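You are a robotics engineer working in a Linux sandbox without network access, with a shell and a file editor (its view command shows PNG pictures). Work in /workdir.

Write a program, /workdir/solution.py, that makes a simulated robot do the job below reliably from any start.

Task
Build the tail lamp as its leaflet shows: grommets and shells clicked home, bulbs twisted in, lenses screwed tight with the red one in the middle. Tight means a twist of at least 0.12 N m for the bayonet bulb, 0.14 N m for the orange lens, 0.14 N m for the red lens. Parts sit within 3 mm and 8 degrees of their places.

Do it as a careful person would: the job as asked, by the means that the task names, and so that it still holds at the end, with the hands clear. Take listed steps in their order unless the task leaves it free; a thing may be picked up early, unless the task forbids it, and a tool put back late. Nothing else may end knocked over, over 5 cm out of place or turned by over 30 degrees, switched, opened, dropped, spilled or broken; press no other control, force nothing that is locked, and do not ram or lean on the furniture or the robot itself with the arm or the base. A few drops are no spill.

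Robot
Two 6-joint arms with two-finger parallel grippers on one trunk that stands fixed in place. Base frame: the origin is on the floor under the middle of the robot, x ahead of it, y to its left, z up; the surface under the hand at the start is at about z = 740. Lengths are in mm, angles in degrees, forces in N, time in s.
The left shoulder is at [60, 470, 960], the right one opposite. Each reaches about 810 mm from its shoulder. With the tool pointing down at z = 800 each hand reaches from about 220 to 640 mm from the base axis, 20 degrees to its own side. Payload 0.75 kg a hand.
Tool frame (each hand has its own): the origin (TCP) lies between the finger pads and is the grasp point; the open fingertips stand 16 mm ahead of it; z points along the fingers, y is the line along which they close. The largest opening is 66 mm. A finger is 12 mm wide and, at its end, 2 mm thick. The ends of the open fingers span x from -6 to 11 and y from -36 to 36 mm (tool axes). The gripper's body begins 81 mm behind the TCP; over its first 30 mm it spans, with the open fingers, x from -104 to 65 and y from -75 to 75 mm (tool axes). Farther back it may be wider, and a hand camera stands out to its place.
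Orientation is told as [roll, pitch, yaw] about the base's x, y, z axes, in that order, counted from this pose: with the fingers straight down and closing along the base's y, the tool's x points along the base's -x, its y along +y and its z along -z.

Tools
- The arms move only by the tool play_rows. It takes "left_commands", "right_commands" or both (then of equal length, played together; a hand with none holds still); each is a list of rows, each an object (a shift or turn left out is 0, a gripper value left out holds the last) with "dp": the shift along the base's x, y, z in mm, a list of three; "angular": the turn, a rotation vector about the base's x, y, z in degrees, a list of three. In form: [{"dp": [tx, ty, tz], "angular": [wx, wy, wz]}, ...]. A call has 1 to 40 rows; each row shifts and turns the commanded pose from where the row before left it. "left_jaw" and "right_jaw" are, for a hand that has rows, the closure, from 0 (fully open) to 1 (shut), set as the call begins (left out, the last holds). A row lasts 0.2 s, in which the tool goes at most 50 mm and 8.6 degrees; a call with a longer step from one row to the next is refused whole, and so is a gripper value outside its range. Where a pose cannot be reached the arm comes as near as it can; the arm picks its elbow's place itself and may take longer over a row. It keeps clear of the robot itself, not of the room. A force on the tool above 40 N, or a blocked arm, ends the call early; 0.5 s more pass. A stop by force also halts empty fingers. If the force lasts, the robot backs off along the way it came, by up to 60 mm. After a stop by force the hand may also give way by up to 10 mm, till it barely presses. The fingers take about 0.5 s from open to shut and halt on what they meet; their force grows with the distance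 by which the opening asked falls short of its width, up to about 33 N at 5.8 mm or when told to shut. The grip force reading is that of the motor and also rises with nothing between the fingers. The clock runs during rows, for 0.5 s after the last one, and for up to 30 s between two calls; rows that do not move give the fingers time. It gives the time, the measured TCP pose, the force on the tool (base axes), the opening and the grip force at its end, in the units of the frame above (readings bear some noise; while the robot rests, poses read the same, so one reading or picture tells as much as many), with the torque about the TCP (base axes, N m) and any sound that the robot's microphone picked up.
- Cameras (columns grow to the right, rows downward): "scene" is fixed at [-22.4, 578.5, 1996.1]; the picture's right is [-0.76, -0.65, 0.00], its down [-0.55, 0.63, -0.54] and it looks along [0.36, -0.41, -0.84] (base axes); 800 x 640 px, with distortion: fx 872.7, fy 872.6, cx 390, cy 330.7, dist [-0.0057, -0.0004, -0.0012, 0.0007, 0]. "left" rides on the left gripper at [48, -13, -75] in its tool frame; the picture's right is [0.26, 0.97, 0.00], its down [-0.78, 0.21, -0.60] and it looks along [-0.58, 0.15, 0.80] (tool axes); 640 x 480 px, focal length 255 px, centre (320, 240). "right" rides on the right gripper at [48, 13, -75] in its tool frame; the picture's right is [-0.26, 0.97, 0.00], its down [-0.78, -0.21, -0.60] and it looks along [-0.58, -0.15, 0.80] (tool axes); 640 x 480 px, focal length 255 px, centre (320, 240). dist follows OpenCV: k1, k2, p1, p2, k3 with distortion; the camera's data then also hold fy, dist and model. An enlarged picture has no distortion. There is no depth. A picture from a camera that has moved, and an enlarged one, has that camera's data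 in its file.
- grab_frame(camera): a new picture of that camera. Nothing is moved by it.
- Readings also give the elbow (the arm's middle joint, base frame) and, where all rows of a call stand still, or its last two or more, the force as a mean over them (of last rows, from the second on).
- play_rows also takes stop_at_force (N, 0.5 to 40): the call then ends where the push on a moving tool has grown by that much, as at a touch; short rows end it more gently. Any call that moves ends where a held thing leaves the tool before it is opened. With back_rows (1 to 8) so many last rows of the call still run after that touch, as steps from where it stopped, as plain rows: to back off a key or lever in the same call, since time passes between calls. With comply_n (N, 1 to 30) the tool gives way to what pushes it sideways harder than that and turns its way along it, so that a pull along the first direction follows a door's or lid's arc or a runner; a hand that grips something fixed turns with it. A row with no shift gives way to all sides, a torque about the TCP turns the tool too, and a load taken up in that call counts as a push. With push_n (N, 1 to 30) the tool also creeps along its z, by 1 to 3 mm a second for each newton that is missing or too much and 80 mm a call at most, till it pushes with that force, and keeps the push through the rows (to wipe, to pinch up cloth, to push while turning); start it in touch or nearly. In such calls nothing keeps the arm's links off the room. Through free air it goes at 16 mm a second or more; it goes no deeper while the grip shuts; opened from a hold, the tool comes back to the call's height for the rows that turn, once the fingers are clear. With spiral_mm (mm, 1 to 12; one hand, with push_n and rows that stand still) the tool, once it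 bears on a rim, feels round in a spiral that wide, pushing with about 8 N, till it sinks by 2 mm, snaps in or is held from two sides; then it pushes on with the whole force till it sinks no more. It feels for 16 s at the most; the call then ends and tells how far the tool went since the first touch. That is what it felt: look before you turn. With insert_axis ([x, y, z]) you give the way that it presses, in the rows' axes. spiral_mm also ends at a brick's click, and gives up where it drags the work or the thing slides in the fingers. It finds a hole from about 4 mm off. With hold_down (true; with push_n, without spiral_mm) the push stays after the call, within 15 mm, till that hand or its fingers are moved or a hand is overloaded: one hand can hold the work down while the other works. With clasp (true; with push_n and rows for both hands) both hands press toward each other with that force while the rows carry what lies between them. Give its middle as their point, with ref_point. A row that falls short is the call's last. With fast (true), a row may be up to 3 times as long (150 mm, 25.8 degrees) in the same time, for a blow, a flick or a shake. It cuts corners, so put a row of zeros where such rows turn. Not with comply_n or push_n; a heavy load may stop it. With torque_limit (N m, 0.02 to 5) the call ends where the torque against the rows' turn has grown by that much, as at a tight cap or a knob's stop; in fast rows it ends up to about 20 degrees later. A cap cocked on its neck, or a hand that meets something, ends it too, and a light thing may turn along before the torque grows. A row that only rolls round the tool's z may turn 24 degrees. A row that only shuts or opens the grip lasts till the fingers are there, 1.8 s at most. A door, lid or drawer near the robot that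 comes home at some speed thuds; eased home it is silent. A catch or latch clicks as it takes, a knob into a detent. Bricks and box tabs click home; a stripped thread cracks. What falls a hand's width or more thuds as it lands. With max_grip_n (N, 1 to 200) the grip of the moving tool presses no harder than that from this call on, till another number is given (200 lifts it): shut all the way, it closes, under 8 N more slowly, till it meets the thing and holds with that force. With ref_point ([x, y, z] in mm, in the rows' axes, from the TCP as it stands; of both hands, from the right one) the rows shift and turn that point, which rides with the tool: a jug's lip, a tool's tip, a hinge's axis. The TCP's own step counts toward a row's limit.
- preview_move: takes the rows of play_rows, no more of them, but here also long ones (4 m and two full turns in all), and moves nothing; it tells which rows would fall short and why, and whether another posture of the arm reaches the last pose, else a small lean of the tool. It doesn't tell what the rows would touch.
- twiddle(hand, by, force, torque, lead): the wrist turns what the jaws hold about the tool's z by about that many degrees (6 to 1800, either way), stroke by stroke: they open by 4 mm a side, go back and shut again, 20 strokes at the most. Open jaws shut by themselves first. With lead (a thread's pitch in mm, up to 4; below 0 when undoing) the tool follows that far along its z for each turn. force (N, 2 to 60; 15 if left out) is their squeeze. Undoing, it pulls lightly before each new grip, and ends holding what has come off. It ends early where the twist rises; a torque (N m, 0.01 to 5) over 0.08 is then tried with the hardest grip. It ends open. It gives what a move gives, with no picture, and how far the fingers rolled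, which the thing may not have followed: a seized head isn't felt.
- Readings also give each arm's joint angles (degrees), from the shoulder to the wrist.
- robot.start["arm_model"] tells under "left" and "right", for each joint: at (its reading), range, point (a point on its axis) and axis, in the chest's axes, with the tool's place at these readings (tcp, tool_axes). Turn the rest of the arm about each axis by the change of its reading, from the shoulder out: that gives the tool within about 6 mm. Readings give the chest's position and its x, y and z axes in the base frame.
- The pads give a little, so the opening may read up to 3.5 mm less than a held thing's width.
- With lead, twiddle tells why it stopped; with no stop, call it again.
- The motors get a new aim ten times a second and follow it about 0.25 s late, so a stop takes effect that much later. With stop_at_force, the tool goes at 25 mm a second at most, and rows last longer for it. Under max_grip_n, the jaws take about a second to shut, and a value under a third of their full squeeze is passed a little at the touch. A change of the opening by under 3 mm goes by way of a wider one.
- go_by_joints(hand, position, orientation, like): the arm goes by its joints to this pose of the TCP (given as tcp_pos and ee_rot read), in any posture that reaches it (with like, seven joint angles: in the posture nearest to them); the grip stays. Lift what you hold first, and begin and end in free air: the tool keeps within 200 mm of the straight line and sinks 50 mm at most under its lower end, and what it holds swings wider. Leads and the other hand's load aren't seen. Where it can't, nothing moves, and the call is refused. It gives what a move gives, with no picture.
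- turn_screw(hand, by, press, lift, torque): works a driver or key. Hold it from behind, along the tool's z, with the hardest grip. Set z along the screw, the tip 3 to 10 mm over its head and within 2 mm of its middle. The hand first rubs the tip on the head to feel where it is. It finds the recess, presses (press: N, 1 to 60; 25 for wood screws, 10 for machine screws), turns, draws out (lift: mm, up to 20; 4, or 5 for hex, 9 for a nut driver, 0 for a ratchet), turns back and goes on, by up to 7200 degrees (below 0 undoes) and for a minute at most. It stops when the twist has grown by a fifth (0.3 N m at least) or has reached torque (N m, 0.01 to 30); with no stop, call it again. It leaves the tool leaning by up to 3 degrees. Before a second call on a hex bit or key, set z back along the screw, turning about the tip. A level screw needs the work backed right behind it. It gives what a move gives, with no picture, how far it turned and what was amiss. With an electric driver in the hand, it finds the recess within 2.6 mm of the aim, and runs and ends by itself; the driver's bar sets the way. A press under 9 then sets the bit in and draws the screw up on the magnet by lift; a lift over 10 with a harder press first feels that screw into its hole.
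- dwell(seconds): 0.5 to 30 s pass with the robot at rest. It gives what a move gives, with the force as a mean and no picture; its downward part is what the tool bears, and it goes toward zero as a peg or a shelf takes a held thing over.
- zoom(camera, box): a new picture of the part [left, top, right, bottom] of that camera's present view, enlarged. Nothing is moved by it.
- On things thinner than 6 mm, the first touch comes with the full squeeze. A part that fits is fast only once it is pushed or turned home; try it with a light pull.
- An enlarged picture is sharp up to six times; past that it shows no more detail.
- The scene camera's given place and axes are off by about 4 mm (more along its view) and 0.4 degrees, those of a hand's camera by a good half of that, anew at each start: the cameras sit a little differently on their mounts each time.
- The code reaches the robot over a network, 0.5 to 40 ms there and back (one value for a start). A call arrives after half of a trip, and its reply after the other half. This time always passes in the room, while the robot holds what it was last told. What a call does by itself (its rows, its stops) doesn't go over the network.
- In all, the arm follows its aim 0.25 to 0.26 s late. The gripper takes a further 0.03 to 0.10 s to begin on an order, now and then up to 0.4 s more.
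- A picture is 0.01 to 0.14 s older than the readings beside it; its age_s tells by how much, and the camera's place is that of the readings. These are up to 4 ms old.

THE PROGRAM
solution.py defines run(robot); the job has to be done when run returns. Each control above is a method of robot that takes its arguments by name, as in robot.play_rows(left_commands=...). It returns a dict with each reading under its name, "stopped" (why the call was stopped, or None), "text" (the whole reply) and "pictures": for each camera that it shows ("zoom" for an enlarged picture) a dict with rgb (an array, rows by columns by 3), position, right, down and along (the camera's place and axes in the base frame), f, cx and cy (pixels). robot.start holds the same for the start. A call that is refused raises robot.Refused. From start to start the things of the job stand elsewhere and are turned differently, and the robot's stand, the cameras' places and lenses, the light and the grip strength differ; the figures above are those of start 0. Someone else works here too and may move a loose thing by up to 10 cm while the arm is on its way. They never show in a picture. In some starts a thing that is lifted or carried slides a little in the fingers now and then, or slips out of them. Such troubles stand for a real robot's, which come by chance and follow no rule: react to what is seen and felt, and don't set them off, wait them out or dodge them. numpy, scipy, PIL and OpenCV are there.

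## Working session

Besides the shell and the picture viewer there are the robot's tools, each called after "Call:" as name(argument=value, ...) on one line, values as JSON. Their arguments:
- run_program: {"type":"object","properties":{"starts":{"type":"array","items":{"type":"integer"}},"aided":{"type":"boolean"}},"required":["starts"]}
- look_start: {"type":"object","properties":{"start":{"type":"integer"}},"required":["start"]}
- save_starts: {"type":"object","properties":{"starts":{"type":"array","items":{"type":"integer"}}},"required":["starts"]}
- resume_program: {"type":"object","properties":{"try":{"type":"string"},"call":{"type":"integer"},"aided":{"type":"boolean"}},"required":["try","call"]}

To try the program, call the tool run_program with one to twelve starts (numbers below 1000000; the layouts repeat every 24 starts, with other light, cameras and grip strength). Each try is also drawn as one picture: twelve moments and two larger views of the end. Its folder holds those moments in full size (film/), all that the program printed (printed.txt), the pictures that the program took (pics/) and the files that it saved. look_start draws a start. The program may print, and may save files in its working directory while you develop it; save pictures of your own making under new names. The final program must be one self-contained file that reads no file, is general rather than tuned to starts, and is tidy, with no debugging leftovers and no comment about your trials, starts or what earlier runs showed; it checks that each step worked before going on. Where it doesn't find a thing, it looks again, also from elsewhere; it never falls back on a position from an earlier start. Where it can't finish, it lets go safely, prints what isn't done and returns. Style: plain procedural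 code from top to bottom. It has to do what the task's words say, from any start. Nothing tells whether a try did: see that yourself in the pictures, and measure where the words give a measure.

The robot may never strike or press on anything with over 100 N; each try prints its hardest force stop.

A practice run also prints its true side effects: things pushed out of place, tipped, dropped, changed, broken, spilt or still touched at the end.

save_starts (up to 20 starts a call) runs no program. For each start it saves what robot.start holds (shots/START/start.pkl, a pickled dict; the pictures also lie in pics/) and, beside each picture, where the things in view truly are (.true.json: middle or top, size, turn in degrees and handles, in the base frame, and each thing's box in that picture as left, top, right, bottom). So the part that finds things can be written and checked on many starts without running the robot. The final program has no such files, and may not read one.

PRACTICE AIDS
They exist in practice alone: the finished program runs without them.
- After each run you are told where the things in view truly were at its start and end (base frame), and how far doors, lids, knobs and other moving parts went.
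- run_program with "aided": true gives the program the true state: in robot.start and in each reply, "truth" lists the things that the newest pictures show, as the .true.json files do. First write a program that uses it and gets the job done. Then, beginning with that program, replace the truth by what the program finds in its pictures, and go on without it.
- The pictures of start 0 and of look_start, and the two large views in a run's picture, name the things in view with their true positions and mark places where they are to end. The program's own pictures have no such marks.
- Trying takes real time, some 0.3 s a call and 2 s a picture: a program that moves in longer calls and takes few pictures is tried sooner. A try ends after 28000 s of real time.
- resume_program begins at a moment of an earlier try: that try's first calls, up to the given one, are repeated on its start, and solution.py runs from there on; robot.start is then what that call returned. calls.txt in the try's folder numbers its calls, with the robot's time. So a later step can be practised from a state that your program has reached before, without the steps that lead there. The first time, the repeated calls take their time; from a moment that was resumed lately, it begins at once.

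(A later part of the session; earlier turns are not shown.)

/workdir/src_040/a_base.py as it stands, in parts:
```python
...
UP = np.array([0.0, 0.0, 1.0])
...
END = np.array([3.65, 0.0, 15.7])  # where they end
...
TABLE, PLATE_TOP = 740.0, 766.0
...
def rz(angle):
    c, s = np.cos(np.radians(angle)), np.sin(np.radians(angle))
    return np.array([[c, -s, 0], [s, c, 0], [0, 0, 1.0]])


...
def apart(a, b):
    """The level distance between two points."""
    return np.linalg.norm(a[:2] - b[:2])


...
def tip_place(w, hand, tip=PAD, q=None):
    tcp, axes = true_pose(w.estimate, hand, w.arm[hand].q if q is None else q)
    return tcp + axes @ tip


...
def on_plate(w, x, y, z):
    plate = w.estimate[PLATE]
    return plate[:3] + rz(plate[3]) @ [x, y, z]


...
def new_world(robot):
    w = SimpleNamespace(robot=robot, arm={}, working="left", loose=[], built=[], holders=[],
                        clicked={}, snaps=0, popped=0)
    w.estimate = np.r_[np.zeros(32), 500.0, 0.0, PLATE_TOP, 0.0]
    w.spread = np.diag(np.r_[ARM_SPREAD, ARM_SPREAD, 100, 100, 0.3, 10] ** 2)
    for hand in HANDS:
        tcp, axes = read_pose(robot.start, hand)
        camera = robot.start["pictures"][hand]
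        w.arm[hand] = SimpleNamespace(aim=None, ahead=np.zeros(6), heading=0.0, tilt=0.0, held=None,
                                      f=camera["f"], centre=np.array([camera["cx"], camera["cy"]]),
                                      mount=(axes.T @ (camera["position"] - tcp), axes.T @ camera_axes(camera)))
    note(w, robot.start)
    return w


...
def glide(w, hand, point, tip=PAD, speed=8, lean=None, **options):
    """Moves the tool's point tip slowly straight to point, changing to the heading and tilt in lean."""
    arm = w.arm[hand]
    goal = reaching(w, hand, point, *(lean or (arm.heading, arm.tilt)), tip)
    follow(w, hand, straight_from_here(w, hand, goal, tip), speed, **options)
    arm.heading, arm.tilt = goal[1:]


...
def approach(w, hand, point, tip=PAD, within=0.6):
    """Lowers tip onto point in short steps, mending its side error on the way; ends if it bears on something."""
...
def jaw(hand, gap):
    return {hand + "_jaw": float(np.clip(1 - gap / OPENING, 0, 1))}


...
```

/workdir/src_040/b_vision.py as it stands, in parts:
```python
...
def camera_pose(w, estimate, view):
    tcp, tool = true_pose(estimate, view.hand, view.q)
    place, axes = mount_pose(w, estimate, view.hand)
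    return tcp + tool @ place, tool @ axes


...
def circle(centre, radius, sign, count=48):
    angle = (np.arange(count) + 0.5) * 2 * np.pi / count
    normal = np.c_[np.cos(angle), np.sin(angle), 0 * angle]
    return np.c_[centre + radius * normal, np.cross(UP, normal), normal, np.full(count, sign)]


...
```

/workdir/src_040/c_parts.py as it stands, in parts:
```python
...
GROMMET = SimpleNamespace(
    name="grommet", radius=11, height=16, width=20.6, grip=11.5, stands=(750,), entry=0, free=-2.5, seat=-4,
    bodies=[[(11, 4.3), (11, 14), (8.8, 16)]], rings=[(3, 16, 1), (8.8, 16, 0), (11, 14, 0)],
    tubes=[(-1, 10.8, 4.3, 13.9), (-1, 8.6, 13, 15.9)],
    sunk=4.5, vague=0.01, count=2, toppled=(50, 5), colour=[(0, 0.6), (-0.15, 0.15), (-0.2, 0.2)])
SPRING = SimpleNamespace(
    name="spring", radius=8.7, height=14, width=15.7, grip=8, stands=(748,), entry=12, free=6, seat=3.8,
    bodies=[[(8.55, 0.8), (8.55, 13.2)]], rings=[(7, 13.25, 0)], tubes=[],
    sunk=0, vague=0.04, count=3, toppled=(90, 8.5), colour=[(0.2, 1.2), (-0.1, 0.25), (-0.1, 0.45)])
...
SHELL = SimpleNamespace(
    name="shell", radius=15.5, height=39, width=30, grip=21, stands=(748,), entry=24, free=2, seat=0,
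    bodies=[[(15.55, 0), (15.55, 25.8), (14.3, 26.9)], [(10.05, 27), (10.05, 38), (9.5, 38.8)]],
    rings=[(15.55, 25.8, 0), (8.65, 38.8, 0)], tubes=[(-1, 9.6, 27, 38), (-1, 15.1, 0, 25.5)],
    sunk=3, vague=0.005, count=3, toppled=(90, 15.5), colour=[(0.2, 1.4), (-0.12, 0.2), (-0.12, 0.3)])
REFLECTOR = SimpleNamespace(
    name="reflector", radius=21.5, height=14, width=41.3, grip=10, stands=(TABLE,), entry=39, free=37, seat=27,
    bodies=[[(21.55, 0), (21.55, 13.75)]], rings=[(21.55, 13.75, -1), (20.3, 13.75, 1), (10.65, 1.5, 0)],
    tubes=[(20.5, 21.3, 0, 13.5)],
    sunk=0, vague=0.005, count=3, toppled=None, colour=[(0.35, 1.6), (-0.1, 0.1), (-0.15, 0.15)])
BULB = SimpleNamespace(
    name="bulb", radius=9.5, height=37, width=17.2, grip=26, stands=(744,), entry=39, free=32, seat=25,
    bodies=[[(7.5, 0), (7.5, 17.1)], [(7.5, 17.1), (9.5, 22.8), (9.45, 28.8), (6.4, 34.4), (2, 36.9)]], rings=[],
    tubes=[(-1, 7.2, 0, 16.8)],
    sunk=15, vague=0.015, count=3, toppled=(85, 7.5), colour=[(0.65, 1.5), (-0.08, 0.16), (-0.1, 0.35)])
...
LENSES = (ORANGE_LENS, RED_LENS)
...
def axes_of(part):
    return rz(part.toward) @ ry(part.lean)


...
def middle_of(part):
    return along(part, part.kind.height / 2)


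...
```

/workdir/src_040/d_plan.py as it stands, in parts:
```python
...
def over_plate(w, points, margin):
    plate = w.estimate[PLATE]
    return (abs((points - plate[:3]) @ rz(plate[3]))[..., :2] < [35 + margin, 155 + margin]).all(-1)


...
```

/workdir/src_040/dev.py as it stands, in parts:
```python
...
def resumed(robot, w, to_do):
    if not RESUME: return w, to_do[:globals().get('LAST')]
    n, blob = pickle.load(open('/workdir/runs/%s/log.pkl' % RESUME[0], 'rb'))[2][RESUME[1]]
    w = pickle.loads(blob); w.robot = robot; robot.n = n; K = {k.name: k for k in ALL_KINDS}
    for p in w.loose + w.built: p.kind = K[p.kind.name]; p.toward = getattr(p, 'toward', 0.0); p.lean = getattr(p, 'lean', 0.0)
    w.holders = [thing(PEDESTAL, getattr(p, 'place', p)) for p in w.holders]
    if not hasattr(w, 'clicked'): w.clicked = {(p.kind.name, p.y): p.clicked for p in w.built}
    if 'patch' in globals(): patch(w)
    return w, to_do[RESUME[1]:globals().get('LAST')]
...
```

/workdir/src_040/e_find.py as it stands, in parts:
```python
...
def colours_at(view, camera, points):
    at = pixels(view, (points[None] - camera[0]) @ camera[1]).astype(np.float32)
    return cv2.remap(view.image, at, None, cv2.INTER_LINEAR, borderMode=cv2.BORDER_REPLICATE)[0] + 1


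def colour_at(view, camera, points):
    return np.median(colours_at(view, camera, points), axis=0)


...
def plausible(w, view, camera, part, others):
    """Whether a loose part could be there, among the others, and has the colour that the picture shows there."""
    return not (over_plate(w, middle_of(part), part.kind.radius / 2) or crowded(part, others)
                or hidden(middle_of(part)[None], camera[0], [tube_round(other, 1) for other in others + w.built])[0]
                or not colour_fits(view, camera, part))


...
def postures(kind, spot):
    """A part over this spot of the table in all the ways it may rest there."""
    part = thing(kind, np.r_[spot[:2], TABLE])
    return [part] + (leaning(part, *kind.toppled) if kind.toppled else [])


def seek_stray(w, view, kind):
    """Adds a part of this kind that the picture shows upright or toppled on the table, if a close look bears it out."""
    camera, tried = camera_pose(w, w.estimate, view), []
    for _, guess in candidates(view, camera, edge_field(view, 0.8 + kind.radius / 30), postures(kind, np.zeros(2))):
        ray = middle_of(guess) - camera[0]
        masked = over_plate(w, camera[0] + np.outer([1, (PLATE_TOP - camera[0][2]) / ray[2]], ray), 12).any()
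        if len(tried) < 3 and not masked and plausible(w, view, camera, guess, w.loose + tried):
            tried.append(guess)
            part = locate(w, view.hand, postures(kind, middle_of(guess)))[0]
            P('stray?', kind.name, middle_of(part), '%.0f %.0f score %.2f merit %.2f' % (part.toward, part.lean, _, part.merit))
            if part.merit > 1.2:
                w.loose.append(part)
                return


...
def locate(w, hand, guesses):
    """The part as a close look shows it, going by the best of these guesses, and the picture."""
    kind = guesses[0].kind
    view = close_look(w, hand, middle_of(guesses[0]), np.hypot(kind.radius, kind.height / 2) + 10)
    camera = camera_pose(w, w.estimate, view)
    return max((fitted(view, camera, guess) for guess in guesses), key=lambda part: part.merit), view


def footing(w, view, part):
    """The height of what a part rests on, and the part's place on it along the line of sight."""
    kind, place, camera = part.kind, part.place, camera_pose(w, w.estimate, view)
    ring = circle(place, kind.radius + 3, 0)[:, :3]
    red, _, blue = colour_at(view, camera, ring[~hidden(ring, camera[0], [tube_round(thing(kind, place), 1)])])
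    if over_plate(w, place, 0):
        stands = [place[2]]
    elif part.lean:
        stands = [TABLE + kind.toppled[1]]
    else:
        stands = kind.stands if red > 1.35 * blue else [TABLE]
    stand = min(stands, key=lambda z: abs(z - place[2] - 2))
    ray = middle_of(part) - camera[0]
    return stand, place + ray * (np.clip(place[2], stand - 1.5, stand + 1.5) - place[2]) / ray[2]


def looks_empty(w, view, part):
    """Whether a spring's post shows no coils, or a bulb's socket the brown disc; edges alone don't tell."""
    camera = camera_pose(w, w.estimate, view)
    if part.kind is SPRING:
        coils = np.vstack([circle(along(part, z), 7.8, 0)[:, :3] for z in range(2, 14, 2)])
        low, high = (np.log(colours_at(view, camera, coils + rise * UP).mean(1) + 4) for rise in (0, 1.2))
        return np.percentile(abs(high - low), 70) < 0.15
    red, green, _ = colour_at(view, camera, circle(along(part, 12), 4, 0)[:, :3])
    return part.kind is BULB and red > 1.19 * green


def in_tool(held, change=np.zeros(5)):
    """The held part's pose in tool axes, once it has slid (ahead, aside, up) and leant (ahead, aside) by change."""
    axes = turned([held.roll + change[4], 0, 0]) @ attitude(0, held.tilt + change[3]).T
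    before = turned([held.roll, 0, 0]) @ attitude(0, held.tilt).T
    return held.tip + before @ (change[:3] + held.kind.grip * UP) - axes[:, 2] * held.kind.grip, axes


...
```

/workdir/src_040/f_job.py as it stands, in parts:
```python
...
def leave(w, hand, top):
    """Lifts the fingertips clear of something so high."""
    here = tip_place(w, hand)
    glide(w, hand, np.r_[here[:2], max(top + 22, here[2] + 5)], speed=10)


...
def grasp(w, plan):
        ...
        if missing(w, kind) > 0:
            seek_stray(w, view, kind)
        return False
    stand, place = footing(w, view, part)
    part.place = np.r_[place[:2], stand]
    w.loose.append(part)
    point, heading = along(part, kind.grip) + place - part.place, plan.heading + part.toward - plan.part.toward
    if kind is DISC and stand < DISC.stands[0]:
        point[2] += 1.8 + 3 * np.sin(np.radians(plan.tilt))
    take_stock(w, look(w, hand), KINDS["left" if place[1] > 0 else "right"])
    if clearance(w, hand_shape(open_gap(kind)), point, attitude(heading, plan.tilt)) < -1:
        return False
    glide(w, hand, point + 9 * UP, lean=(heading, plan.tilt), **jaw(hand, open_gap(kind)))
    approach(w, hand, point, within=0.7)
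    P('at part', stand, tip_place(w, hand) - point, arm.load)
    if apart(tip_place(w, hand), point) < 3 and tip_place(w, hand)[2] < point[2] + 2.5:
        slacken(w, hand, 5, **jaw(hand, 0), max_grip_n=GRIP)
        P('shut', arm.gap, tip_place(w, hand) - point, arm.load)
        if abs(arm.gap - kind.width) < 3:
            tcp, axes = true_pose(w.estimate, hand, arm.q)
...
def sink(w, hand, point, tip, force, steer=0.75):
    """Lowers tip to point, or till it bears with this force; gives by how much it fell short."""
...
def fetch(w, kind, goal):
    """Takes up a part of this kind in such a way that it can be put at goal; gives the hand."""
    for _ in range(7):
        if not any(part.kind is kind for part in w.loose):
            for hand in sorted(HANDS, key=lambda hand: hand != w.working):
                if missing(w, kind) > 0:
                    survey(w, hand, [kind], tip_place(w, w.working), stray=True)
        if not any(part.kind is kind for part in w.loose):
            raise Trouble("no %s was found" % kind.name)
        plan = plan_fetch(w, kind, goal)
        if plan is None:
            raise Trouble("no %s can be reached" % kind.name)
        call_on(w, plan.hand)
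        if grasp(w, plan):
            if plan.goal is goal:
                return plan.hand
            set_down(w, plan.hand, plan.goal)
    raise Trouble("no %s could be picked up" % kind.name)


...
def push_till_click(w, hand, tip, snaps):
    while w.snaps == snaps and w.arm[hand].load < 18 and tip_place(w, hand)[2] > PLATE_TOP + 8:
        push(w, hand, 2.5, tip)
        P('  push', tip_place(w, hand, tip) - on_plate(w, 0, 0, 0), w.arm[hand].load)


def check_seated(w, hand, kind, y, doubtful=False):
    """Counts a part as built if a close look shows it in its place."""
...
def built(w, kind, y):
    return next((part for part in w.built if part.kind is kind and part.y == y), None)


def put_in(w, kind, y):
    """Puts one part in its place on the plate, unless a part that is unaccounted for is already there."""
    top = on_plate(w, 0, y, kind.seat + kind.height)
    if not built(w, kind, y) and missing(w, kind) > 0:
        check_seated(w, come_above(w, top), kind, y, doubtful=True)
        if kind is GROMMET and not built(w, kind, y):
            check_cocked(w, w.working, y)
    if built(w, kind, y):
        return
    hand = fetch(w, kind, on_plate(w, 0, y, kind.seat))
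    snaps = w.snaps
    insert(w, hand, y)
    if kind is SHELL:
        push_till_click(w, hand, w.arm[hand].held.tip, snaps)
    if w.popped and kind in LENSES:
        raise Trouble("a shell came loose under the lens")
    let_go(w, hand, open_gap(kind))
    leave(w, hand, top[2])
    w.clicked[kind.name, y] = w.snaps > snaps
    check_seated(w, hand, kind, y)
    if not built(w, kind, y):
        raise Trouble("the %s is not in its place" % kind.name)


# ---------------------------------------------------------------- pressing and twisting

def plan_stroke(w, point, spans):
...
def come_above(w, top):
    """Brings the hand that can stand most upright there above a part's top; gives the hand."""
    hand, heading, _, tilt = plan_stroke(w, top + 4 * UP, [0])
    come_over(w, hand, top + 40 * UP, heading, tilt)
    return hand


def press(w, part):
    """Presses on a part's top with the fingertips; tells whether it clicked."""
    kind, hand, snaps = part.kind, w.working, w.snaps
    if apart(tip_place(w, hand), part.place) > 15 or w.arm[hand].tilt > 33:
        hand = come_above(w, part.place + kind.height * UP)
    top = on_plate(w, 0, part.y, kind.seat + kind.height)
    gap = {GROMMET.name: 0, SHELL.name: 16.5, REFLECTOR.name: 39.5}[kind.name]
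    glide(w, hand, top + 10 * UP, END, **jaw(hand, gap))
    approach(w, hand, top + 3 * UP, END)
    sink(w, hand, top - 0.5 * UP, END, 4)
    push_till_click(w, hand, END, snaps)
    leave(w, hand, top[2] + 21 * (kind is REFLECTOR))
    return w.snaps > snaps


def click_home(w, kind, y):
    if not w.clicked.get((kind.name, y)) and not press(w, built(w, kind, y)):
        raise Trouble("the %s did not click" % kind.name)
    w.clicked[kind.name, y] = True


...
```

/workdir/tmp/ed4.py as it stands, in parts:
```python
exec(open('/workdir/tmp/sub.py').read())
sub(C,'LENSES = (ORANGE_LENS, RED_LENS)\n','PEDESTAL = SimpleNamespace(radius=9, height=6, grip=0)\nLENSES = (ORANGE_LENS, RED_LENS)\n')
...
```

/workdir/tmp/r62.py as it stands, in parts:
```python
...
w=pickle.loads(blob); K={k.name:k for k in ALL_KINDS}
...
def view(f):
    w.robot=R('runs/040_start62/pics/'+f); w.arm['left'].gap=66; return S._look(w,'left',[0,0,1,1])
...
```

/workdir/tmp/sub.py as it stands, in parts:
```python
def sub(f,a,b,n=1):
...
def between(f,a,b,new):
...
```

```bash
cd /workdir && cat src/xd.py && python3 - <<'EOF'
exec(open('/workdir/tmp/sub.py').read())
sub(A,'loose=[], built=[], holders=[],\n                        clicked={}','loose=[], built=[], holders=[], shunned=[],\n                        clicked={}')
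sub(E,'''plausible(w, view, camera, guess, w.loose + tried):
            tried.append(guess)
            part = locate(w, view.hand, postures(kind, middle_of(guess)))[0]
''','''plausible(w, view, camera, guess, w.loose + w.shunned + tried):
            tried.append(guess)
            part, close = locate(w, view.hand, postures(kind, middle_of(guess)))
''')
sub(E,"_, part.merit))\n            if part.merit > 1.2:","_, part.merit), looks_empty(w, close, part))\n            if part.merit > 1.2 and not looks_empty(w, close, part):")
between(E,'def looks_empty','def in_tool','''def looks_empty(w, view, part):
    """Whether a spring's outline shows no coils, or a bulb's something brown; edges alone don't tell."""
    camera, axes = camera_pose(w, w.estimate, view), axes_of(part)
    if part.kind is SPRING:
        coils = np.vstack([circle(z * UP, 7.8, 0)[:, :3] for z in range(2, 14, 2)])
        low, high = (np.log(colours_at(view, camera, part.place + (coils + rise * UP) @ axes.T).mean(1) + 4)
                     for rise in (0, 1.2))
        return np.percentile(abs(high - low), 70) < 0.15
    red, green, _ = colour_at(view, camera, part.place + circle(12 * UP, 4, 0)[:, :3] @ axes.T)
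    return part.kind is BULB and red > 1.19 * green


''')
sub(E,'''    if over_plate(w, place, 0):
        stands = [place[2]]
    elif part.lean:
        stands = [TABLE + kind.toppled[1]]
    else:
        stands = kind.stands if red > 1.35 * blue else [TABLE]
''','''    stands = kind.stands if red > 1.35 * blue else [TABLE]
    if over_plate(w, place, 0):
        stands = [place[2]]
    elif part.lean:
        stands = [stands[-1] + kind.toppled[1]]
''')
sub(F,'''        point[2] += 1.8 + 3 * np.sin(np.radians(plan.tilt))
''','''        point[2] += 1.8 + 3 * np.sin(np.radians(plan.tilt))
    if kind in LENSES:
        point += 6 * np.sin(np.radians(plan.tilt)) * rz(heading)[:, 0]  # leaning fingers reach well past the middle
''')
sub(F,'"no %s was found" % kind.name','"no %s was found within reach" % kind.name')
sub(F,'''        if plan is None:
            raise''','''        if plan is None:
            w.shunned += [part for part in w.loose if part.kind is kind]
            w.loose = [part for part in w.loose if part.kind is not kind]
            raise''')
sub(F,'''    check_seated(w, hand, kind, y)
    if not built(w, kind, y):
''','''    check_seated(w, hand, kind, y)
    if kind is SPRING and not built(w, kind, y):
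        bear_on(w, hand, kind, y)
        leave(w, hand, top[2] + 8)
        check_seated(w, hand, kind, y)
    if not built(w, kind, y):
''')
between(F,'def press(w, part)','def click_home','''def bear_on(w, hand, kind, y):
    """Sets the fingertips lightly on the top of the part at this place."""
    top = on_plate(w, 0, y, kind.seat + kind.height)
    gap = {GROMMET.name: 0, SPRING.name: 12, SHELL.name: 16.5, REFLECTOR.name: 39.5}[kind.name]
    glide(w, hand, top + 10 * UP, END, **jaw(hand, gap))
    approach(w, hand, top + 3 * UP, END)
    sink(w, hand, top - 0.5 * UP, END, 4)


def press(w, part):
    """Presses on a part's top with the fingertips; tells whether it clicked."""
    kind, hand, snaps = part.kind, w.working, w.snaps
    top = part.place + kind.height * UP
    if apart(tip_place(w, hand), top) > 15 or w.arm[hand].tilt > 33:
        hand = come_above(w, top)
    bear_on(w, hand, kind, part.y)
    push_till_click(w, hand, END, snaps)
    leave(w, hand, top[2] + 21 * (kind is REFLECTOR))
    return w.snaps > snaps


''')
EOF
sed -i "s/    if not hasattr(w, 'clicked')/    w.shunned = getattr(w, 'shunned', [])\n    if not hasattr(w, 'clicked')/" src/dev.py; ./build.sh src/f_job.py src/dev.py; cat >> tmp/r62.py <<'EOF'
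print('empty?',looks_empty(w,v2,p))
EOF
python3 tmp/r62.py | tail -1; grep -h "stray? spring\|stray? bulb" runs/03[6-9]*/notes.txt | head -30
```

```text
_bring, DROPPED, RNG = bring_over, set(), None
DROP = ('spring', 'rivet disc', 'shell', 'reflector', 'bulb', 'orange lens')
def bring_over(w, hand, goal, rise, slant=8):
    global RNG
    arm = w.arm[hand]; held = arm.held
    RNG = RNG or np.random.default_rng(int(abs(w.robot.start['left_tcp_pos'][0]) * 10))
    if held.kind.name in DROP and held.kind.name not in DROPPED and sum(p.kind is held.kind for p in w.built) == held.kind.count - 1 and goal[2] > 750:
        DROPPED.add(held.kind.name)
        here = tip_place(w, hand, held.tip); f = RNG.uniform(0.1, 0.6)
        p = here * (1 - f) + goal * f; p[2] = level_over(w)
        carry(w, hand, *reaching(w, hand, p, arm.heading, arm.tilt, held.tip), held.tip, level=level_over(w))
        slacken(w, hand, 3, **jaw(hand, 66)); slacken(w, hand, 5, **jaw(hand, 0))
        raise Trouble('dropped on purpose at %s' % p)
    _bring(w, hand, goal, rise, slant)
def persist(w, step, kind, y):
    if (kind is BULB and step is tighten) or (kind in LENSES and step is tighten): return
    if step is click_home and not built(w, kind, y): return
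    if kind in (REFLECTOR, BULB) and not built(w, SHELL, y): w.built.append(thing(kind, [0, 0, 0])); w.built[-1].y = 999; return
    for attempt in range(3):
        try:
            if attempt:
                study(w, kind); free_hand(w); mend(w, y)
            step(w, kind, y)
            return mend(w, y)
        except Trouble as trouble:
            P('TROUBLE', trouble)
            if 'was found' in str(trouble) or 'reached' in str(trouble) or attempt == 2:
                P('GIVEN UP', kind.name); return free_hand(w)
empty? True
[722 953s] stray? bulb [ 451.7 -155.   749.6] 62 87 score 0.53 merit 0.92
[723 953s] stray? bulb [ 438.7 -170.8  748.1] 234 82 score 0.37 merit 1.04
[726 966s] stray? bulb [ 450.9 -153.9  748.7] 54 84 score 0.48 merit 1.13
[729 978s] stray? bulb [ 451.5 -153.9  747.8] 52 87 score 0.55 merit 1.36
[729 1002s] stray? bulb [444.1 -12.1 749. ] 180 86 score 0.37 merit 0.94
[775 1244s] stray? bulb [446.9  58.8 751.3] 179 88 score 0.41 merit 1.20
[779 1260s] stray? bulb [428.3 -66.9 749. ] 91 87 score 0.38 merit 0.68
[786 1299s] stray? bulb [447.5 145.1 749.1] 257 83 score 0.36 merit 0.44
[791 1321s] stray? bulb [446.7  58.8 751.5] 179 87 score 0.39 merit 1.12
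[796 1344s] stray? bulb [492.1 204.5 749. ] 300 87 score 0.38 merit 0.39
[803 1378s] stray? bulb [767.8 127.8 749.8] 274 87 score 0.45 merit 0.90
[804 1378s] stray? bulb [791.6  69.2 747.9] 45 86 score 0.40 merit 0.66
[805 1378s] stray? bulb [697.  -42.6 750.4] 269 90 score 0.37 merit 0.61
[808 1388s] stray? bulb [756.9 110.3 749.9] 256 85 score 0.48 merit 0.89
[809 1388s] stray? bulb [540.6  16.4 748.8] 270 84 score 0.47 merit 0.73
[816 1422s] stray? bulb [759.8 293.3 748.6] 75 86 score 0.36 merit 0.63
[216 304s] stray? spring [556.  271.1 748.4] 144 90 score 0.39 merit 1.01
[217 304s] stray? spring [699.1 113.3 748.4] 256 90 score 0.36 merit 1.08
[224 298s] stray? spring [555.6 167.9 748.5] 82 84 score 0.39 merit 1.00
[225 298s] stray? spring [466.  194.2 748.6] 260 92 score 0.38 merit 0.79
[226 298s] stray? spring [553.4 181.7 749. ] 257 90 score 0.38 merit 0.80
[694 860s] stray? bulb [ 458.3 -150.4  749.8] 272 88 score 0.53 merit 1.15
[699 885s] stray? bulb [ 456.5 -150.6  750.1] 276 85 score 0.41 merit 0.99
[702 898s] stray? bulb [ 457.2 -150.2  747.6] 278 84 score 0.41 merit 1.37
[858 1410s] stray? bulb [791.5 251.7 749.7] 45 88 score 0.36 merit 0.75
[867 1455s] stray? bulb [768.6 304.6 749.1] -1 84 score 0.39 merit 0.45
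```

```bash
cd /workdir && sed -e "s/^DROP = .*/DROP = ('spring', 'rivet disc', 'shell'); LAST = 16/" -e "s/f = RNG.uniform(0.1, 0.6)/f = RNG.uniform(3, 35) \/ apart(here, goal)/" src/xd.py > src/xe.py && ./build.sh src/f_job.py src/xe.py src/dev.py
```

```text
(no output)
```

Call:
run_program(starts=[24,26,28,30,38,41], aided=true)

```text
start 24: the program ran to its end; ended at 708 s after 509 calls; force stops 0; side effects: none; picture: runs/042_start24/film.png
truly, at the start (base frame, mm): coil spring middle [410.0, 399.0, 755.0], turned -124.0 degrees; brown rivet disc middle [459.0, 367.0, 759.0], turned -124.0 degrees; chrome reflector middle [486.0, -195.0, 747.0], turned -57.0 degrees; coil spring middle [377.0, 349.0, 755.0], turned -54.0 degrees; brown rivet disc middle [425.0, 317.0, 759.0], turned -99.0 degrees; chrome reflector middle [562.0, -155.0, 747.0], turned -69.0 degrees; coil spring middle [344.0, 299.0, 755.0], turned 16.0 degrees; brown rivet disc middle [392.0, 267.0, 759.0], turned -74.0 degrees; chrome reflector middle [494.0, -359.0, 747.0], turned -65.0 degrees; holder shell middle [507.0, 334.0, 767.0], turned -124.0 degrees; bayonet bulb middle [387.0, -97.0, 762.0], turned -99.0 degrees; orange lens middle [642.0, -261.0, 774.0], turned -95.0 degrees; holder shell middle [474.0, 284.0, 767.0], turned -124.0 degrees; bayonet bulb middle [379.0, -141.0, 762.0], turned -99.0 degrees; red lens middle [649.0, -136.0, 774.0], turned -88.0 degrees; holder shell middle [440.0, 235.0, 767.0], turned -124.0 degrees
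truly, at the end (base frame, mm): chrome reflector middle [486.0, -195.0, 747.0], turned -57.0 degrees; chrome reflector middle [562.0, -155.0, 747.0], turned -69.0 degrees; brown rivet disc middle [495.0, 107.0, 787.0], turned -81.0 degrees; chrome reflector middle [494.0, -359.0, 747.0], turned -65.0 degrees; holder shell middle [495.0, -57.0, 786.0], turned -119.0 degrees; bayonet bulb middle [387.0, -95.0, 762.0], turned -99.0 degrees; orange lens middle [642.0, -261.0, 774.0], turned -95.0 degrees; holder shell middle [495.0, 107.0, 786.0], turned -142.0 degrees; bayonet bulb middle [380.0, -140.0, 762.0], turned -99.0 degrees; red lens middle [649.0, -136.0, 774.0], turned -88.0 degrees; holder shell middle [495.0, 25.0, 786.0], turned -138.0 degrees; bayonet bulb middle [373.0, -184.0, 762.0], turned -99.0 degrees; orange lens middle [735.0, -242.0, 774.0], turned -71.0 degrees; mounting grommet middle [495.0, 161.0, 768.0], turned -79.0 degrees; mounting grommet middle [495.0, -111.0, 768.0], turned -102.0 degrees; parts board middle [426.0, 317.0, 750.0], turned -124.0 degrees
The tail lamp is built.

start 26: the program ran to its end; ended at 785 s after 488 calls; force stops 0; side effects: none; picture: runs/042_start26/film.png
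truly, at the start (base frame, mm): coil spring middle [383.0, 350.0, 755.0], turned -71.0 degrees; brown rivet disc middle [437.0, 369.0, 759.0], turned -71.0 degrees; chrome reflector middle [573.0, -140.0, 747.0], turned -94.0 degrees; coil spring middle [402.0, 293.0, 755.0], turned -1.0 degrees; brown rivet disc middle [457.0, 312.0, 759.0], turned -46.0 degrees; chrome reflector middle [535.0, -244.0, 747.0], turned -113.0 degrees; coil spring middle [422.0, 236.0, 755.0], turned 69.0 degrees; brown rivet disc middle [477.0, 255.0, 759.0], turned -21.0 degrees; holder shell middle [492.0, 388.0, 767.0], turned -71.0 degrees; bayonet bulb middle [404.0, -193.0, 762.0], turned -81.0 degrees; orange lens middle [697.0, -257.0, 774.0], turned -111.0 degrees; holder shell middle [512.0, 331.0, 767.0], turned -71.0 degrees; bayonet bulb middle [411.0, -237.0, 762.0], turned -81.0 degrees; red lens middle [669.0, -156.0, 774.0], turned -103.0 degrees; holder shell middle [532.0, 274.0, 767.0], turned -71.0 degrees; bayonet bulb middle [418.0, -282.0, 762.0], turned -81.0 degrees
truly, at the end (base frame, mm): chrome reflector middle [573.0, -140.0, 747.0], turned -94.0 degrees; chrome reflector middle [535.0, -244.0, 747.0], turned -113.0 degrees; chrome reflector middle [576.0, -381.0, 747.0], turned -68.0 degrees; holder shell middle [495.0, -57.0, 786.0], turned -61.0 degrees; bayonet bulb middle [404.0, -193.0, 762.0], turned -81.0 degrees; orange lens middle [697.0, -257.0, 774.0], turned -111.0 degrees; holder shell middle [399.0, 364.0, 764.0], turned -145.0 degrees; bayonet bulb middle [411.0, -237.0, 762.0], turned -81.0 degrees; red lens middle [669.0, -156.0, 774.0], turned -103.0 degrees; bayonet bulb middle [419.0, -281.0, 762.0], turned -81.0 degrees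; orange lens middle [664.0, -365.0, 774.0], turned -95.0 degrees; mounting grommet middle [495.0, 161.0, 768.0], turned -124.0 degrees; mounting grommet middle [495.0, -111.0, 768.0], turned -106.0 degrees; bulb rest middle [419.0, -281.0, 748.0], turned -81.0 degrees; parts board middle [457.0, 312.0, 750.0], turned -71.0 degrees
The tail lamp is built.

start 28: the program ran to its end; ended at 594 s after 473 calls; force stops 0; side effects: none; picture: runs/042_start28/film.png
truly, at the start (base frame, mm): coil spring middle [454.0, 342.0, 755.0], turned -98.0 degrees; brown rivet disc middle [512.0, 334.0, 759.0], turned -98.0 degrees; chrome reflector middle [604.0, -199.0, 747.0], turned -108.0 degrees; coil spring middle [446.0, 283.0, 755.0], turned -28.0 degrees; brown rivet disc middle [503.0, 275.0, 759.0], turned -73.0 degrees; chrome reflector middle [518.0, -198.0, 747.0], turned -81.0 degrees; coil spring middle [437.0, 224.0, 755.0], turned 42.0 degrees; brown rivet disc middle [495.0, 215.0, 759.0], turned -48.0 degrees; chrome reflector middle [548.0, -381.0, 747.0], turned -77.0 degrees; holder shell middle [569.0, 326.0, 767.0], turned -98.0 degrees; bayonet bulb middle [427.0, -163.0, 762.0], turned -90.0 degrees; orange lens middle [719.0, -231.0, 774.0], turned -68.0 degrees; holder shell middle [561.0, 267.0, 767.0], turned -98.0 degrees; bayonet bulb middle [427.0, -208.0, 762.0], turned -90.0 degrees; red lens middle [651.0, -103.0, 774.0], turned -120.0 degrees; holder shell middle [552.0, 207.0, 767.0], turned -98.0 degrees
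truly, at the end (base frame, mm): brown rivet disc middle [495.0, 107.0, 787.0], turned -55.0 degrees; chrome reflector middle [604.0, -199.0, 747.0], turned -108.0 degrees; brown rivet disc middle [495.0, 25.0, 787.0], turned -87.0 degrees; chrome reflector middle [518.0, -198.0, 747.0], turned -81.0 degrees; brown rivet disc middle [495.0, -57.0, 787.0], turned -36.0 degrees; chrome reflector middle [548.0, -381.0, 747.0], turned -77.0 degrees; holder shell middle [495.0, -57.0, 786.0], turned -94.0 degrees; bayonet bulb middle [426.0, -163.0, 762.0], turned -91.0 degrees; orange lens middle [719.0, -231.0, 774.0], turned -68.0 degrees; holder shell middle [495.0, 107.0, 786.0], turned -115.0 degrees; bayonet bulb middle [426.0, -208.0, 762.0], turned -91.0 degrees; red lens middle [651.0, -103.0, 774.0], turned -120.0 degrees; holder shell middle [495.0, 25.0, 786.0], turned -148.0 degrees; bayonet bulb middle [425.0, -253.0, 762.0], turned -91.0 degrees; orange lens middle [654.0, -358.0, 774.0], turned -86.0 degrees; mounting grommet middle [495.0, -111.0, 768.0], turned -116.0 degrees
The tail lamp is built.

start 30: the program ran to its end; ended at 611 s after 485 calls; force stops 0; side effects: none; picture: runs/042_start30/film.png
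truly, at the start (base frame, mm): coil spring middle [451.0, 369.0, 755.0], turned -114.0 degrees; brown rivet disc middle [504.0, 345.0, 759.0], turned -114.0 degrees; chrome reflector middle [536.0, -145.0, 747.0], turned -88.0 degrees; coil spring middle [427.0, 314.0, 755.0], turned -44.0 degrees; brown rivet disc middle [479.0, 290.0, 759.0], turned -89.0 degrees; chrome reflector middle [551.0, -286.0, 747.0], turned -86.0 degrees; coil spring middle [402.0, 260.0, 755.0], turned 26.0 degrees; brown rivet disc middle [455.0, 236.0, 759.0], turned -64.0 degrees; chrome reflector middle [544.0, -382.0, 747.0], turned -91.0 degrees; holder shell middle [557.0, 321.0, 767.0], turned -114.0 degrees; bayonet bulb middle [473.0, -145.0, 762.0], turned -109.0 degrees; orange lens middle [719.0, -223.0, 774.0], turned -80.0 degrees; holder shell middle [532.0, 267.0, 767.0], turned -114.0 degrees; bayonet bulb middle [458.0, -187.0, 762.0], turned -109.0 degrees; red lens middle [616.0, -167.0, 774.0], turned -74.0 degrees; holder shell middle [507.0, 212.0, 767.0], turned -114.0 degrees
truly, at the end (base frame, mm): chrome reflector middle [536.0, -145.0, 747.0], turned -88.0 degrees; coil spring middle [495.0, 107.0, 777.0], turned -16.0 degrees; brown rivet disc middle [495.0, 107.0, 787.0], turned -64.0 degrees; chrome reflector middle [551.0, -286.0, 747.0], turned -86.0 degrees; chrome reflector middle [544.0, -382.0, 747.0], turned -91.0 degrees; holder shell middle [495.0, -57.0, 786.0], turned -109.0 degrees; bayonet bulb middle [474.0, -143.0, 762.0], turned -109.0 degrees; orange lens middle [719.0, -223.0, 774.0], turned -80.0 degrees; holder shell middle [495.0, 107.0, 786.0], turned -136.0 degrees; bayonet bulb middle [459.0, -186.0, 762.0], turned -109.0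 degrees; red lens middle [616.0, -167.0, 774.0], turned -74.0 degrees; holder shell middle [495.0, 25.0, 786.0], turned -141.0 degrees; bayonet bulb middle [444.0, -228.0, 762.0], turned -109.0 degrees; orange lens middle [696.0, -320.0, 774.0], turned -106.0 degrees; mounting grommet middle [495.0, 161.0, 768.0], turned -101.0 degrees; mounting grommet middle [495.0, -111.0, 768.0], turned -104.0 degrees
The tail lamp is built.

start 38: the program ran to its end; ended at 591 s after 444 calls; force stops 0; side effects: none; picture: runs/042_start38/film.png
truly, at the start (base frame, mm): coil spring middle [516.0, 344.0, 755.0], turned -75.0 degrees; brown rivet disc middle [572.0, 360.0, 759.0], turned -75.0 degrees; chrome reflector middle [533.0, -193.0, 747.0], turned -71.0 degrees; coil spring middle [532.0, 286.0, 755.0], turned -5.0 degrees; brown rivet disc middle [588.0, 302.0, 759.0], turned -50.0 degrees; chrome reflector middle [525.0, -277.0, 747.0], turned -118.0 degrees; coil spring middle [548.0, 229.0, 755.0], turned 65.0 degrees; brown rivet disc middle [604.0, 244.0, 759.0], turned -25.0 degrees; chrome reflector middle [626.0, -254.0, 747.0], turned -90.0 degrees; holder shell middle [628.0, 375.0, 767.0], turned -75.0 degrees; bayonet bulb middle [445.0, -169.0, 762.0], turned -111.0 degrees; orange lens middle [698.0, -246.0, 774.0], turned -106.0 degrees; holder shell middle [644.0, 317.0, 767.0], turned -75.0 degrees; bayonet bulb middle [429.0, -211.0, 762.0], turned -111.0 degrees; red lens middle [645.0, -94.0, 774.0], turned -120.0 degrees; holder shell middle [660.0, 259.0, 767.0], turned -75.0 degrees
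truly, at the end (base frame, mm): brown rivet disc middle [495.0, 25.0, 787.0], turned -104.0 degrees; chrome reflector middle [533.0, -193.0, 747.0], turned -71.0 degrees; brown rivet disc middle [495.0, 107.0, 787.0], turned 0.0 degrees; chrome reflector middle [525.0, -277.0, 747.0], turned -118.0 degrees; brown rivet disc middle [496.0, -57.0, 787.0], turned -85.0 degrees; chrome reflector middle [626.0, -254.0, 747.0], turned -90.0 degrees; holder shell middle [495.0, -57.0, 786.0], turned -85.0 degrees; bayonet bulb middle [446.0, -166.0, 762.0], turned -110.0 degrees; orange lens middle [698.0, -246.0, 774.0], turned -106.0 degrees; holder shell middle [495.0, 25.0, 786.0], turned -44.0 degrees; bayonet bulb middle [430.0, -208.0, 762.0], turned -110.0 degrees; red lens middle [645.0, -94.0, 774.0], turned -120.0 degrees; holder shell middle [621.0, 292.0, 764.0], turned 3.0 degrees; bayonet bulb middle [415.0, -251.0, 762.0], turned -110.0 degrees; orange lens middle [651.0, -374.0, 774.0], turned -123.0 degrees; mounting grommet middle [495.0, 161.0, 768.0], turned -70.0 degrees
The tail lamp is built.

start 41: the program ran to its end; ended at 701 s after 502 calls; force stops 0; side effects: none; picture: runs/042_start41/film.png
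truly, at the start (base frame, mm): coil spring middle [346.0, 361.0, 755.0], turned -58.0 degrees; brown rivet disc middle [396.0, 391.0, 759.0], turned -58.0 degrees; chrome reflector middle [517.0, -191.0, 747.0], turned -88.0 degrees; coil spring middle [378.0, 310.0, 755.0], turned 12.0 degrees; brown rivet disc middle [427.0, 341.0, 759.0], turned -33.0 degrees; chrome reflector middle [565.0, -285.0, 747.0], turned -104.0 degrees; coil spring middle [410.0, 259.0, 755.0], turned 82.0 degrees; brown rivet disc middle [459.0, 290.0, 759.0], turned -8.0 degrees; chrome reflector middle [496.0, -268.0, 747.0], turned -71.0 degrees; holder shell middle [445.0, 422.0, 767.0], turned -58.0 degrees; bayonet bulb middle [422.0, -154.0, 762.0], turned -102.0 degrees; orange lens middle [705.0, -239.0, 774.0], turned -71.0 degrees; holder shell middle [477.0, 371.0, 767.0], turned -58.0 degrees; bayonet bulb middle [412.0, -198.0, 762.0], turned -102.0 degrees; red lens middle [630.0, -132.0, 774.0], turned -57.0 degrees; holder shell middle [508.0, 321.0, 767.0], turned -58.0 degrees
truly, at the end (base frame, mm): brown rivet disc middle [495.0, 107.0, 787.0], turned -22.0 degrees; chrome reflector middle [517.0, -191.0, 747.0], turned -88.0 degrees; brown rivet disc middle [495.0, 25.0, 787.0], turned -105.0 degrees; chrome reflector middle [565.0, -285.0, 747.0], turned -104.0 degrees; brown rivet disc middle [495.0, -57.0, 787.0], turned -82.0 degrees; chrome reflector middle [496.0, -268.0, 747.0], turned -71.0 degrees; holder shell middle [495.0, -57.0, 786.0], turned -52.0 degrees; bayonet bulb middle [421.0, -153.0, 762.0], turned -103.0 degrees; orange lens middle [705.0, -239.0, 774.0], turned -71.0 degrees; holder shell middle [495.0, 107.0, 786.0], turned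 -82.0 degrees; bayonet bulb middle [412.0, -197.0, 762.0], turned -103.0 degrees; red lens middle [630.0, -132.0, 774.0], turned -57.0 degrees; holder shell middle [495.0, 25.0, 786.0], turned -75.0 degrees; bayonet bulb middle [402.0, -241.0, 762.0], turned -103.0 degrees; orange lens middle [656.0, -327.0, 774.0], turned -107.0 degrees; mounting grommet middle [495.0, 161.0, 768.0], turned -73.0 degrees
The tail lamp is built.
```

```bash
cd /workdir; for s in 24 26 28 30 38 41; do echo "== $s"; grep -A14 "dropped on purpose" runs/042_start$s/notes.txt | grep "TROUBLE\|LOST\|stray\|GIVEN\|locate\|shut" | cut -c1-190 | sed "s/('coil spring', \[49[456].0, [-0-9.]*, 777.0\], 0, [-0-9.]*),\? \?//g; s/('brown rivet disc', \[49[456].0, [-0-9.]*, 787.0\], 0, [-0-9.]*),\? \?//g" | head -24; done
```

```text
== 24
[203 326s] TROUBLE dropped on purpose at [387.  342.1 826. ]
[204 326s] LOST spring [387.1 341.9 831.3] [('coil spring', [379.0, 341.0, 755.0], 0, -54.0), ('coil spring', [495.0, -57.0, 777.0], 0, -52.0
[213 336s] stray? spring [683.4  51.9 748.8] 77 95 score 0.48 merit 0.92 True
[214 336s] stray? spring [503.5 286.3 748.4] 164 90 score 0.46 merit 0.98 True
[215 336s] stray? spring [475.2 240.  748.2] 329 92 score 0.44 merit 0.77 True
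[220 354s] stray? spring [ 406.4 -124.1  748.7] -4 90 score 0.52 merit 0.84 True
[221 354s] stray? spring [410.9 -91.2 748.5] -9 88 score 0.46 merit 1.26 True
[222 354s] stray? spring [ 380.  -103.3  748.8] 171 84 score 0.40 merit 1.05 True
[331 507s] TROUBLE dropped on purpose at [413.1 247.9 826. ]
[332 507s] LOST rivet disc [413.4 248.2 828.1] [('brown rivet disc', [406.0, 247
[344 523s] locate rivet disc left tilt 2 2 [411.6 250.1 752.7] [ 0.2  3.1 -3.3] merit 1.33 0 0 TRUE [406.0, 247.0, 751.0] tilt 0
[350 530s] shut 23.6 [ 0.2  1.1 -0.2] 0.6
[467 658s] TROUBLE dropped on purpose at [481.  277.3 826. ]
[468 658s] LOST shell [480.  276.8 847.6] [('holder shell', [495.0, -57.0, 786.0], 0, -119.0), ('holder shell', [473.0, 275.0, 767.0], 0, -125.0), ('holder shell', [495.0, 25.0, 786.0], 0, -
[478 670s] locate shell left tilt 2 2 [479.4 277.2 748.6] [-1.  -0.3  0.6] merit 1.71 0 0 TRUE [473.0, 275.0, 767.0] tilt 0
[484 678s] shut 30.1 [-0.7  0.2 -0. ] -0.5
== 26
[197 286s] TROUBLE dropped on purpose at [391.2 337.7 826. ]
[205 295s] stray? spring [558.1 260.2 748.7] 287 95 score 0.44 merit 0.94 True
[208 304s] stray? spring [554.3 260.9 748.3] 290 91 score 0.43 merit 1.20 True
[209 304s] stray? spring [431.8 204.3 748.6] 110 89 score 0.37 merit 0.90 True
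[212 314s] stray? spring [686.5  -9.7 749.3] 75 94 score 0.50 merit 1.24 True
[213 314s] stray? spring [435.9  64.6 748.5] 0 89 score 0.41 merit 1.30 True
[214 314s] stray? spring [436.2  15.5 748.5] 0 89 score 0.36 merit 0.97 True
[217 323s] stray? spring [ 419.8 -173.2  748.7] 13 86 score 0.46 merit 0.81 True
[316 458s] TROUBLE dropped on purpose at [442.  354.7 826. ]
[317 458s] LOST rivet disc [441.2 355.6 828.9] [('brown rivet disc', [439.0, 349.0, 755.0], 19, -70.0), ('brown rivet disc', [495.0, -5
[328 471s] stray? rivet disc [483.3 262.5 743. ] 0 0 score 0.39 merit 0.41 False
[329 471s] stray? rivet disc [464.2 322.2 743.1] 0 0 score 0.39 merit 0.42 False
[336 482s] stray? rivet disc [457.4 317.3 743.1] 0 0 score 0.46 merit 0.38 False
[447 616s] TROUBLE dropped on purpose at [472.3 264.4 826. ]
[448 616s] LOST shell [474.3 264.3 845.6] [('holder shell', [495.0, -57.0, 786.0], 0, -61.0), ('holder shell', [399.0, 364.0, 764.0], 90, -145.0), ('holder shell', [495.0, 25.0, 786.0], 0, -
[467 685s] stray? shell [402.2 369.8 754.8] 300 88 score 0.37 merit 0.72 False
[470 698s] stray? shell [555.4  41.5 757.1] 180 90 score 0.42 merit 0.61 False
== 28
[188 266s] TROUBLE dropped on purpose at [449.9 276.7 826. ]
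[196 275s] stray? spring [453.3 196.1 748.6] 263 91 score 0.39 merit 0.98 True
[197 275s] stray? spring [727.2 143.2 748.5] 88 90 score 0.37 merit 0.96 True
[198 275s] stray? spring [555.3 168.2 748.5] 85 86 score 0.37 merit 0.95 True
[202 289s] locate spring left tilt 2 2 [450.7 275.7 743.6] [ 0.3 -0.4 -4.4] merit 1.56 0 0 TRUE [447.0, 277.0, 755.0] tilt 0
[208 296s] shut 16.5 [ 0.1 -0.2  0.4] -0.1
[293 395s] TROUBLE dropped on purpose at [512.5 311.5 826. ]
[294 395s] LOST rivet disc [513.5 309.4 832.1] [('brown rivet disc', [510.0, 313.0, 751.0], 0, -98.0), ('brown rivet disc', [495.0, -58.
[303 404s] stray? rivet disc [513.2 313.4 747.9] 0 0 score 0.79 merit 1.75 False
[305 408s] locate rivet disc left tilt 8 8 [511.2 310.  746.5] [-2.  -3.4  1.6] merit 1.84 0 0 TRUE [510.0, 313.0, 751.0] tilt 0
[312 417s] shut 23.7 [ 0.5 -0.9  2.1] 0.8
[428 545s] TROUBLE dropped on purpose at [558. 253. 826.]
[429 545s] LOST shell [558.8 253.3 848.7] [('holder shell', [495.0, -57.0, 786.0], 0, -94.0), ('holder shell', [556.0, 255.0, 767.0], 0, -99.0), ('holder shell', [495.0, 25.0, 786.0], 0, -14
[439 557s] locate shell left tilt 2 2 [558.  253.2 748.3] [-0.8 -0.2  0.3] merit 1.76 0 0 TRUE [556.0, 255.0, 767.0] tilt 0
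[446 564s] shut 29.7 [-1.1 -0.2 -0.1] 0.2
== 30
[199 276s] TROUBLE dropped on purpose at [435.9 298.  826. ]
[200 276s] LOST spring [437.2 298.2 835.5] [('coil spring', [437.0, 295.0, 755.0], 0, -44.0), ('coil spring', [495.0, 25.0, 777.0], 0, -38.0
[209 285s] stray? spring [555.9 275.6 748.4] 150 93 score 0.43 merit 0.76 False
[210 285s] stray? spring [565.6 293.8 748.6] 343 89 score 0.42 merit 0.71 True
[211 285s] stray? spring [580.5 323.2 748.4] 146 90 score 0.41 merit 1.05 False
[215 299s] locate spring left tilt 2 2 [436.7 299.1 744.8] [ 1.1 -0.8 -3.2] merit 1.50 0 0 TRUE [437.0, 295.0, 755.0] tilt 0
[222 307s] shut 16.2 [-0.7 -0.3  0.9] -0.4
[313 416s] TROUBLE dropped on purpose at [481.4 264.7 826. ]
[314 416s] LOST rivet disc [481.7 265.4 827.1] [('brown rivet disc', [482.0, 261.0, 751.0], 0, -89.0), ('brown rivet disc', [495.0, -57
[323 424s] stray? rivet disc [481.7 267.3 746.9] 0 0 score 0.61 merit 1.38 False
[325 431s] locate rivet disc left tilt 44 44 [482.  260.  743.6] [ 0.3 -7.3 -0.3] merit 0.45 0 0 TRUE [482.0, 261.0, 751.0] tilt 0
[328 435s] locate rivet disc left tilt 17 17 [482.4 265.8 749.5] [  2.4 -10.7  -6.5] merit 1.77 0 0 TRUE [482.0, 261.0, 751.0] tilt 0
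[335 444s] shut 24.5 [ 0.9 -0.6  1.2] 0.7
[438 559s] TROUBLE dropped on purpose at [529.  264.8 826. ]
[439 559s] LOST shell [530.8 264.  848. ] [('holder shell', [495.0, -57.0, 786.0], 0, -109.0), ('holder shell', [530.0, 261.0, 767.0], 0, -115.0), ('holder shell', [495.0, 25.0, 786.0], 0, -
[449 571s] locate shell left tilt 2 2 [529.7 265.5 749.3] [-1.1 -0.9  1.3] merit 1.67 0 0 TRUE [530.0, 261.0, 767.0] tilt 0
[459 581s] shut 30.3 [-1.4 -0.3 -1.8] -1.3
== 38
[203 280s] TROUBLE dropped on purpose at [510.6 325.2 826. ]
[204 280s] LOST spring [513.5 325.  832.9] [('coil spring', [517.0, 324.0, 755.0], 0, -80.0), 
[214 294s] locate spring left tilt 2 2 [514.4 325.3 746.4] [ 1.3 -1.4 -1.6] merit 1.58 0 0 TRUE [517.0, 324.0, 755.0] tilt 0
[220 302s] shut 16.1 [-1.1  0.6  0.8] -0.5
[302 402s] TROUBLE dropped on purpose at [581.9 287.1 826. ]
[303 402s] LOST rivet disc [583.  286.  826.7] [('brown rivet disc', [584.0, 277.0, 755.0], 19, -48.0), ('brown rivet disc', [495.0, -5
[313 415s] locate rivet disc left tilt 2 2 [581.6 278.7 752.8] [ 3.4  0.6 -3.2] merit 1.10 0 0 TRUE [584.0, 277.0, 755.0] tilt 19
[320 424s] shut 24.3 [-0.1 -0.6 -1.1] -0.3
[427 547s] TROUBLE dropped on purpose at [617.9 257.3 826. ]
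[428 547s] LOST shell [616.8 259.4 834.7] [('holder shell', [495.0, -57.0, 786.0], 0, -85.0), ('holder shell', [495.0, 25.0, 786.0], 0, -44.0), ('holder shell', [621.0, 292.0, 764.0], 90, 3.
[437 555s] stray? shell [617.9 295.6 762.6] 93 90 score 0.55 merit 1.41 False
[439 572s] locate shell left tilt -18.971964807870748 -18.971964807870748 [619.6 273.4 766.2] [ 0.6 -2.7  3.7] merit 1.58 93 89 TRUE [621.0, 292.0, 764.0] tilt 90
[440 572s] TROUBLE no shell can be reached
[440 572s] GIVEN UP shell
== 41
[188 267s] TROUBLE dropped on purpose at [354.5 352.3 826. ]
[189 267s] LOST spring [355.2 353.7 834.4] [('coil spring', [354.0, 359.0, 755.0], 0, -58.0), 
[198 277s] stray? spring [537.6 301.4 748.4] 301 91 score 0.38 merit 0.82 True
[201 286s] stray? spring [533.  301.5 748.6] 300 91 score 0.44 merit 1.19 True
[204 294s] stray? spring [429.8 -11.5 748.6] -1 90 score 0.39 merit 0.95 True
[205 294s] stray? spring [ 432.7 -162.2  748.5] 345 91 score 0.39 merit 0.64 True
[206 294s] stray? spring [ 431.8 -148.2  748.4] 0 90 score 0.38 merit 0.78 True
[209 304s] stray? spring [442.6 135.1 747.9] 180 96 score 0.39 merit 0.69 True
[311 440s] TROUBLE dropped on purpose at [401.7 378.2 826. ]
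[312 440s] LOST rivet disc [402.7 377.3 829.3] [('brown rivet disc', [404.0, 371.0, 751.0], 0, -54.0), ('brown rivet disc', [495.0, -57
[329 464s] stray? rivet disc [458.3 285.3 743. ] 0 0 score 0.36 merit 0.39 False
[333 472s] locate rivet disc left tilt 2 2 [405.2 365.8 748.6] [ 3.2  2.1 -7.4] merit 1.78 0 0 TRUE [404.0, 371.0, 751.0] tilt 0
[446 602s] TROUBLE dropped on purpose at [479.7 337.2 826. ]
[447 602s] LOST shell [480.4 337.7 845.6] [('holder shell', [495.0, -57.0, 786.0], 0, -52.0), ('holder shell', [479.0, 346.0, 767.0], 0, -58.0), ('holder shell', [495.0, 25.0, 786.0], 0, -75
[456 611s] stray? shell [499.3 181.7 755.3] 271 89 score 0.38 merit 0.55 False
[459 624s] stray? shell [496.6 183.4 754.6] 270 91 score 0.36 merit 0.52 False
[467 662s] locate shell left tilt 2 2 [479.9 339.6 750.7] [0.5 0.7 2.7] merit 1.70 0 0 TRUE [479.0, 346.0, 767.0] tilt 0
```

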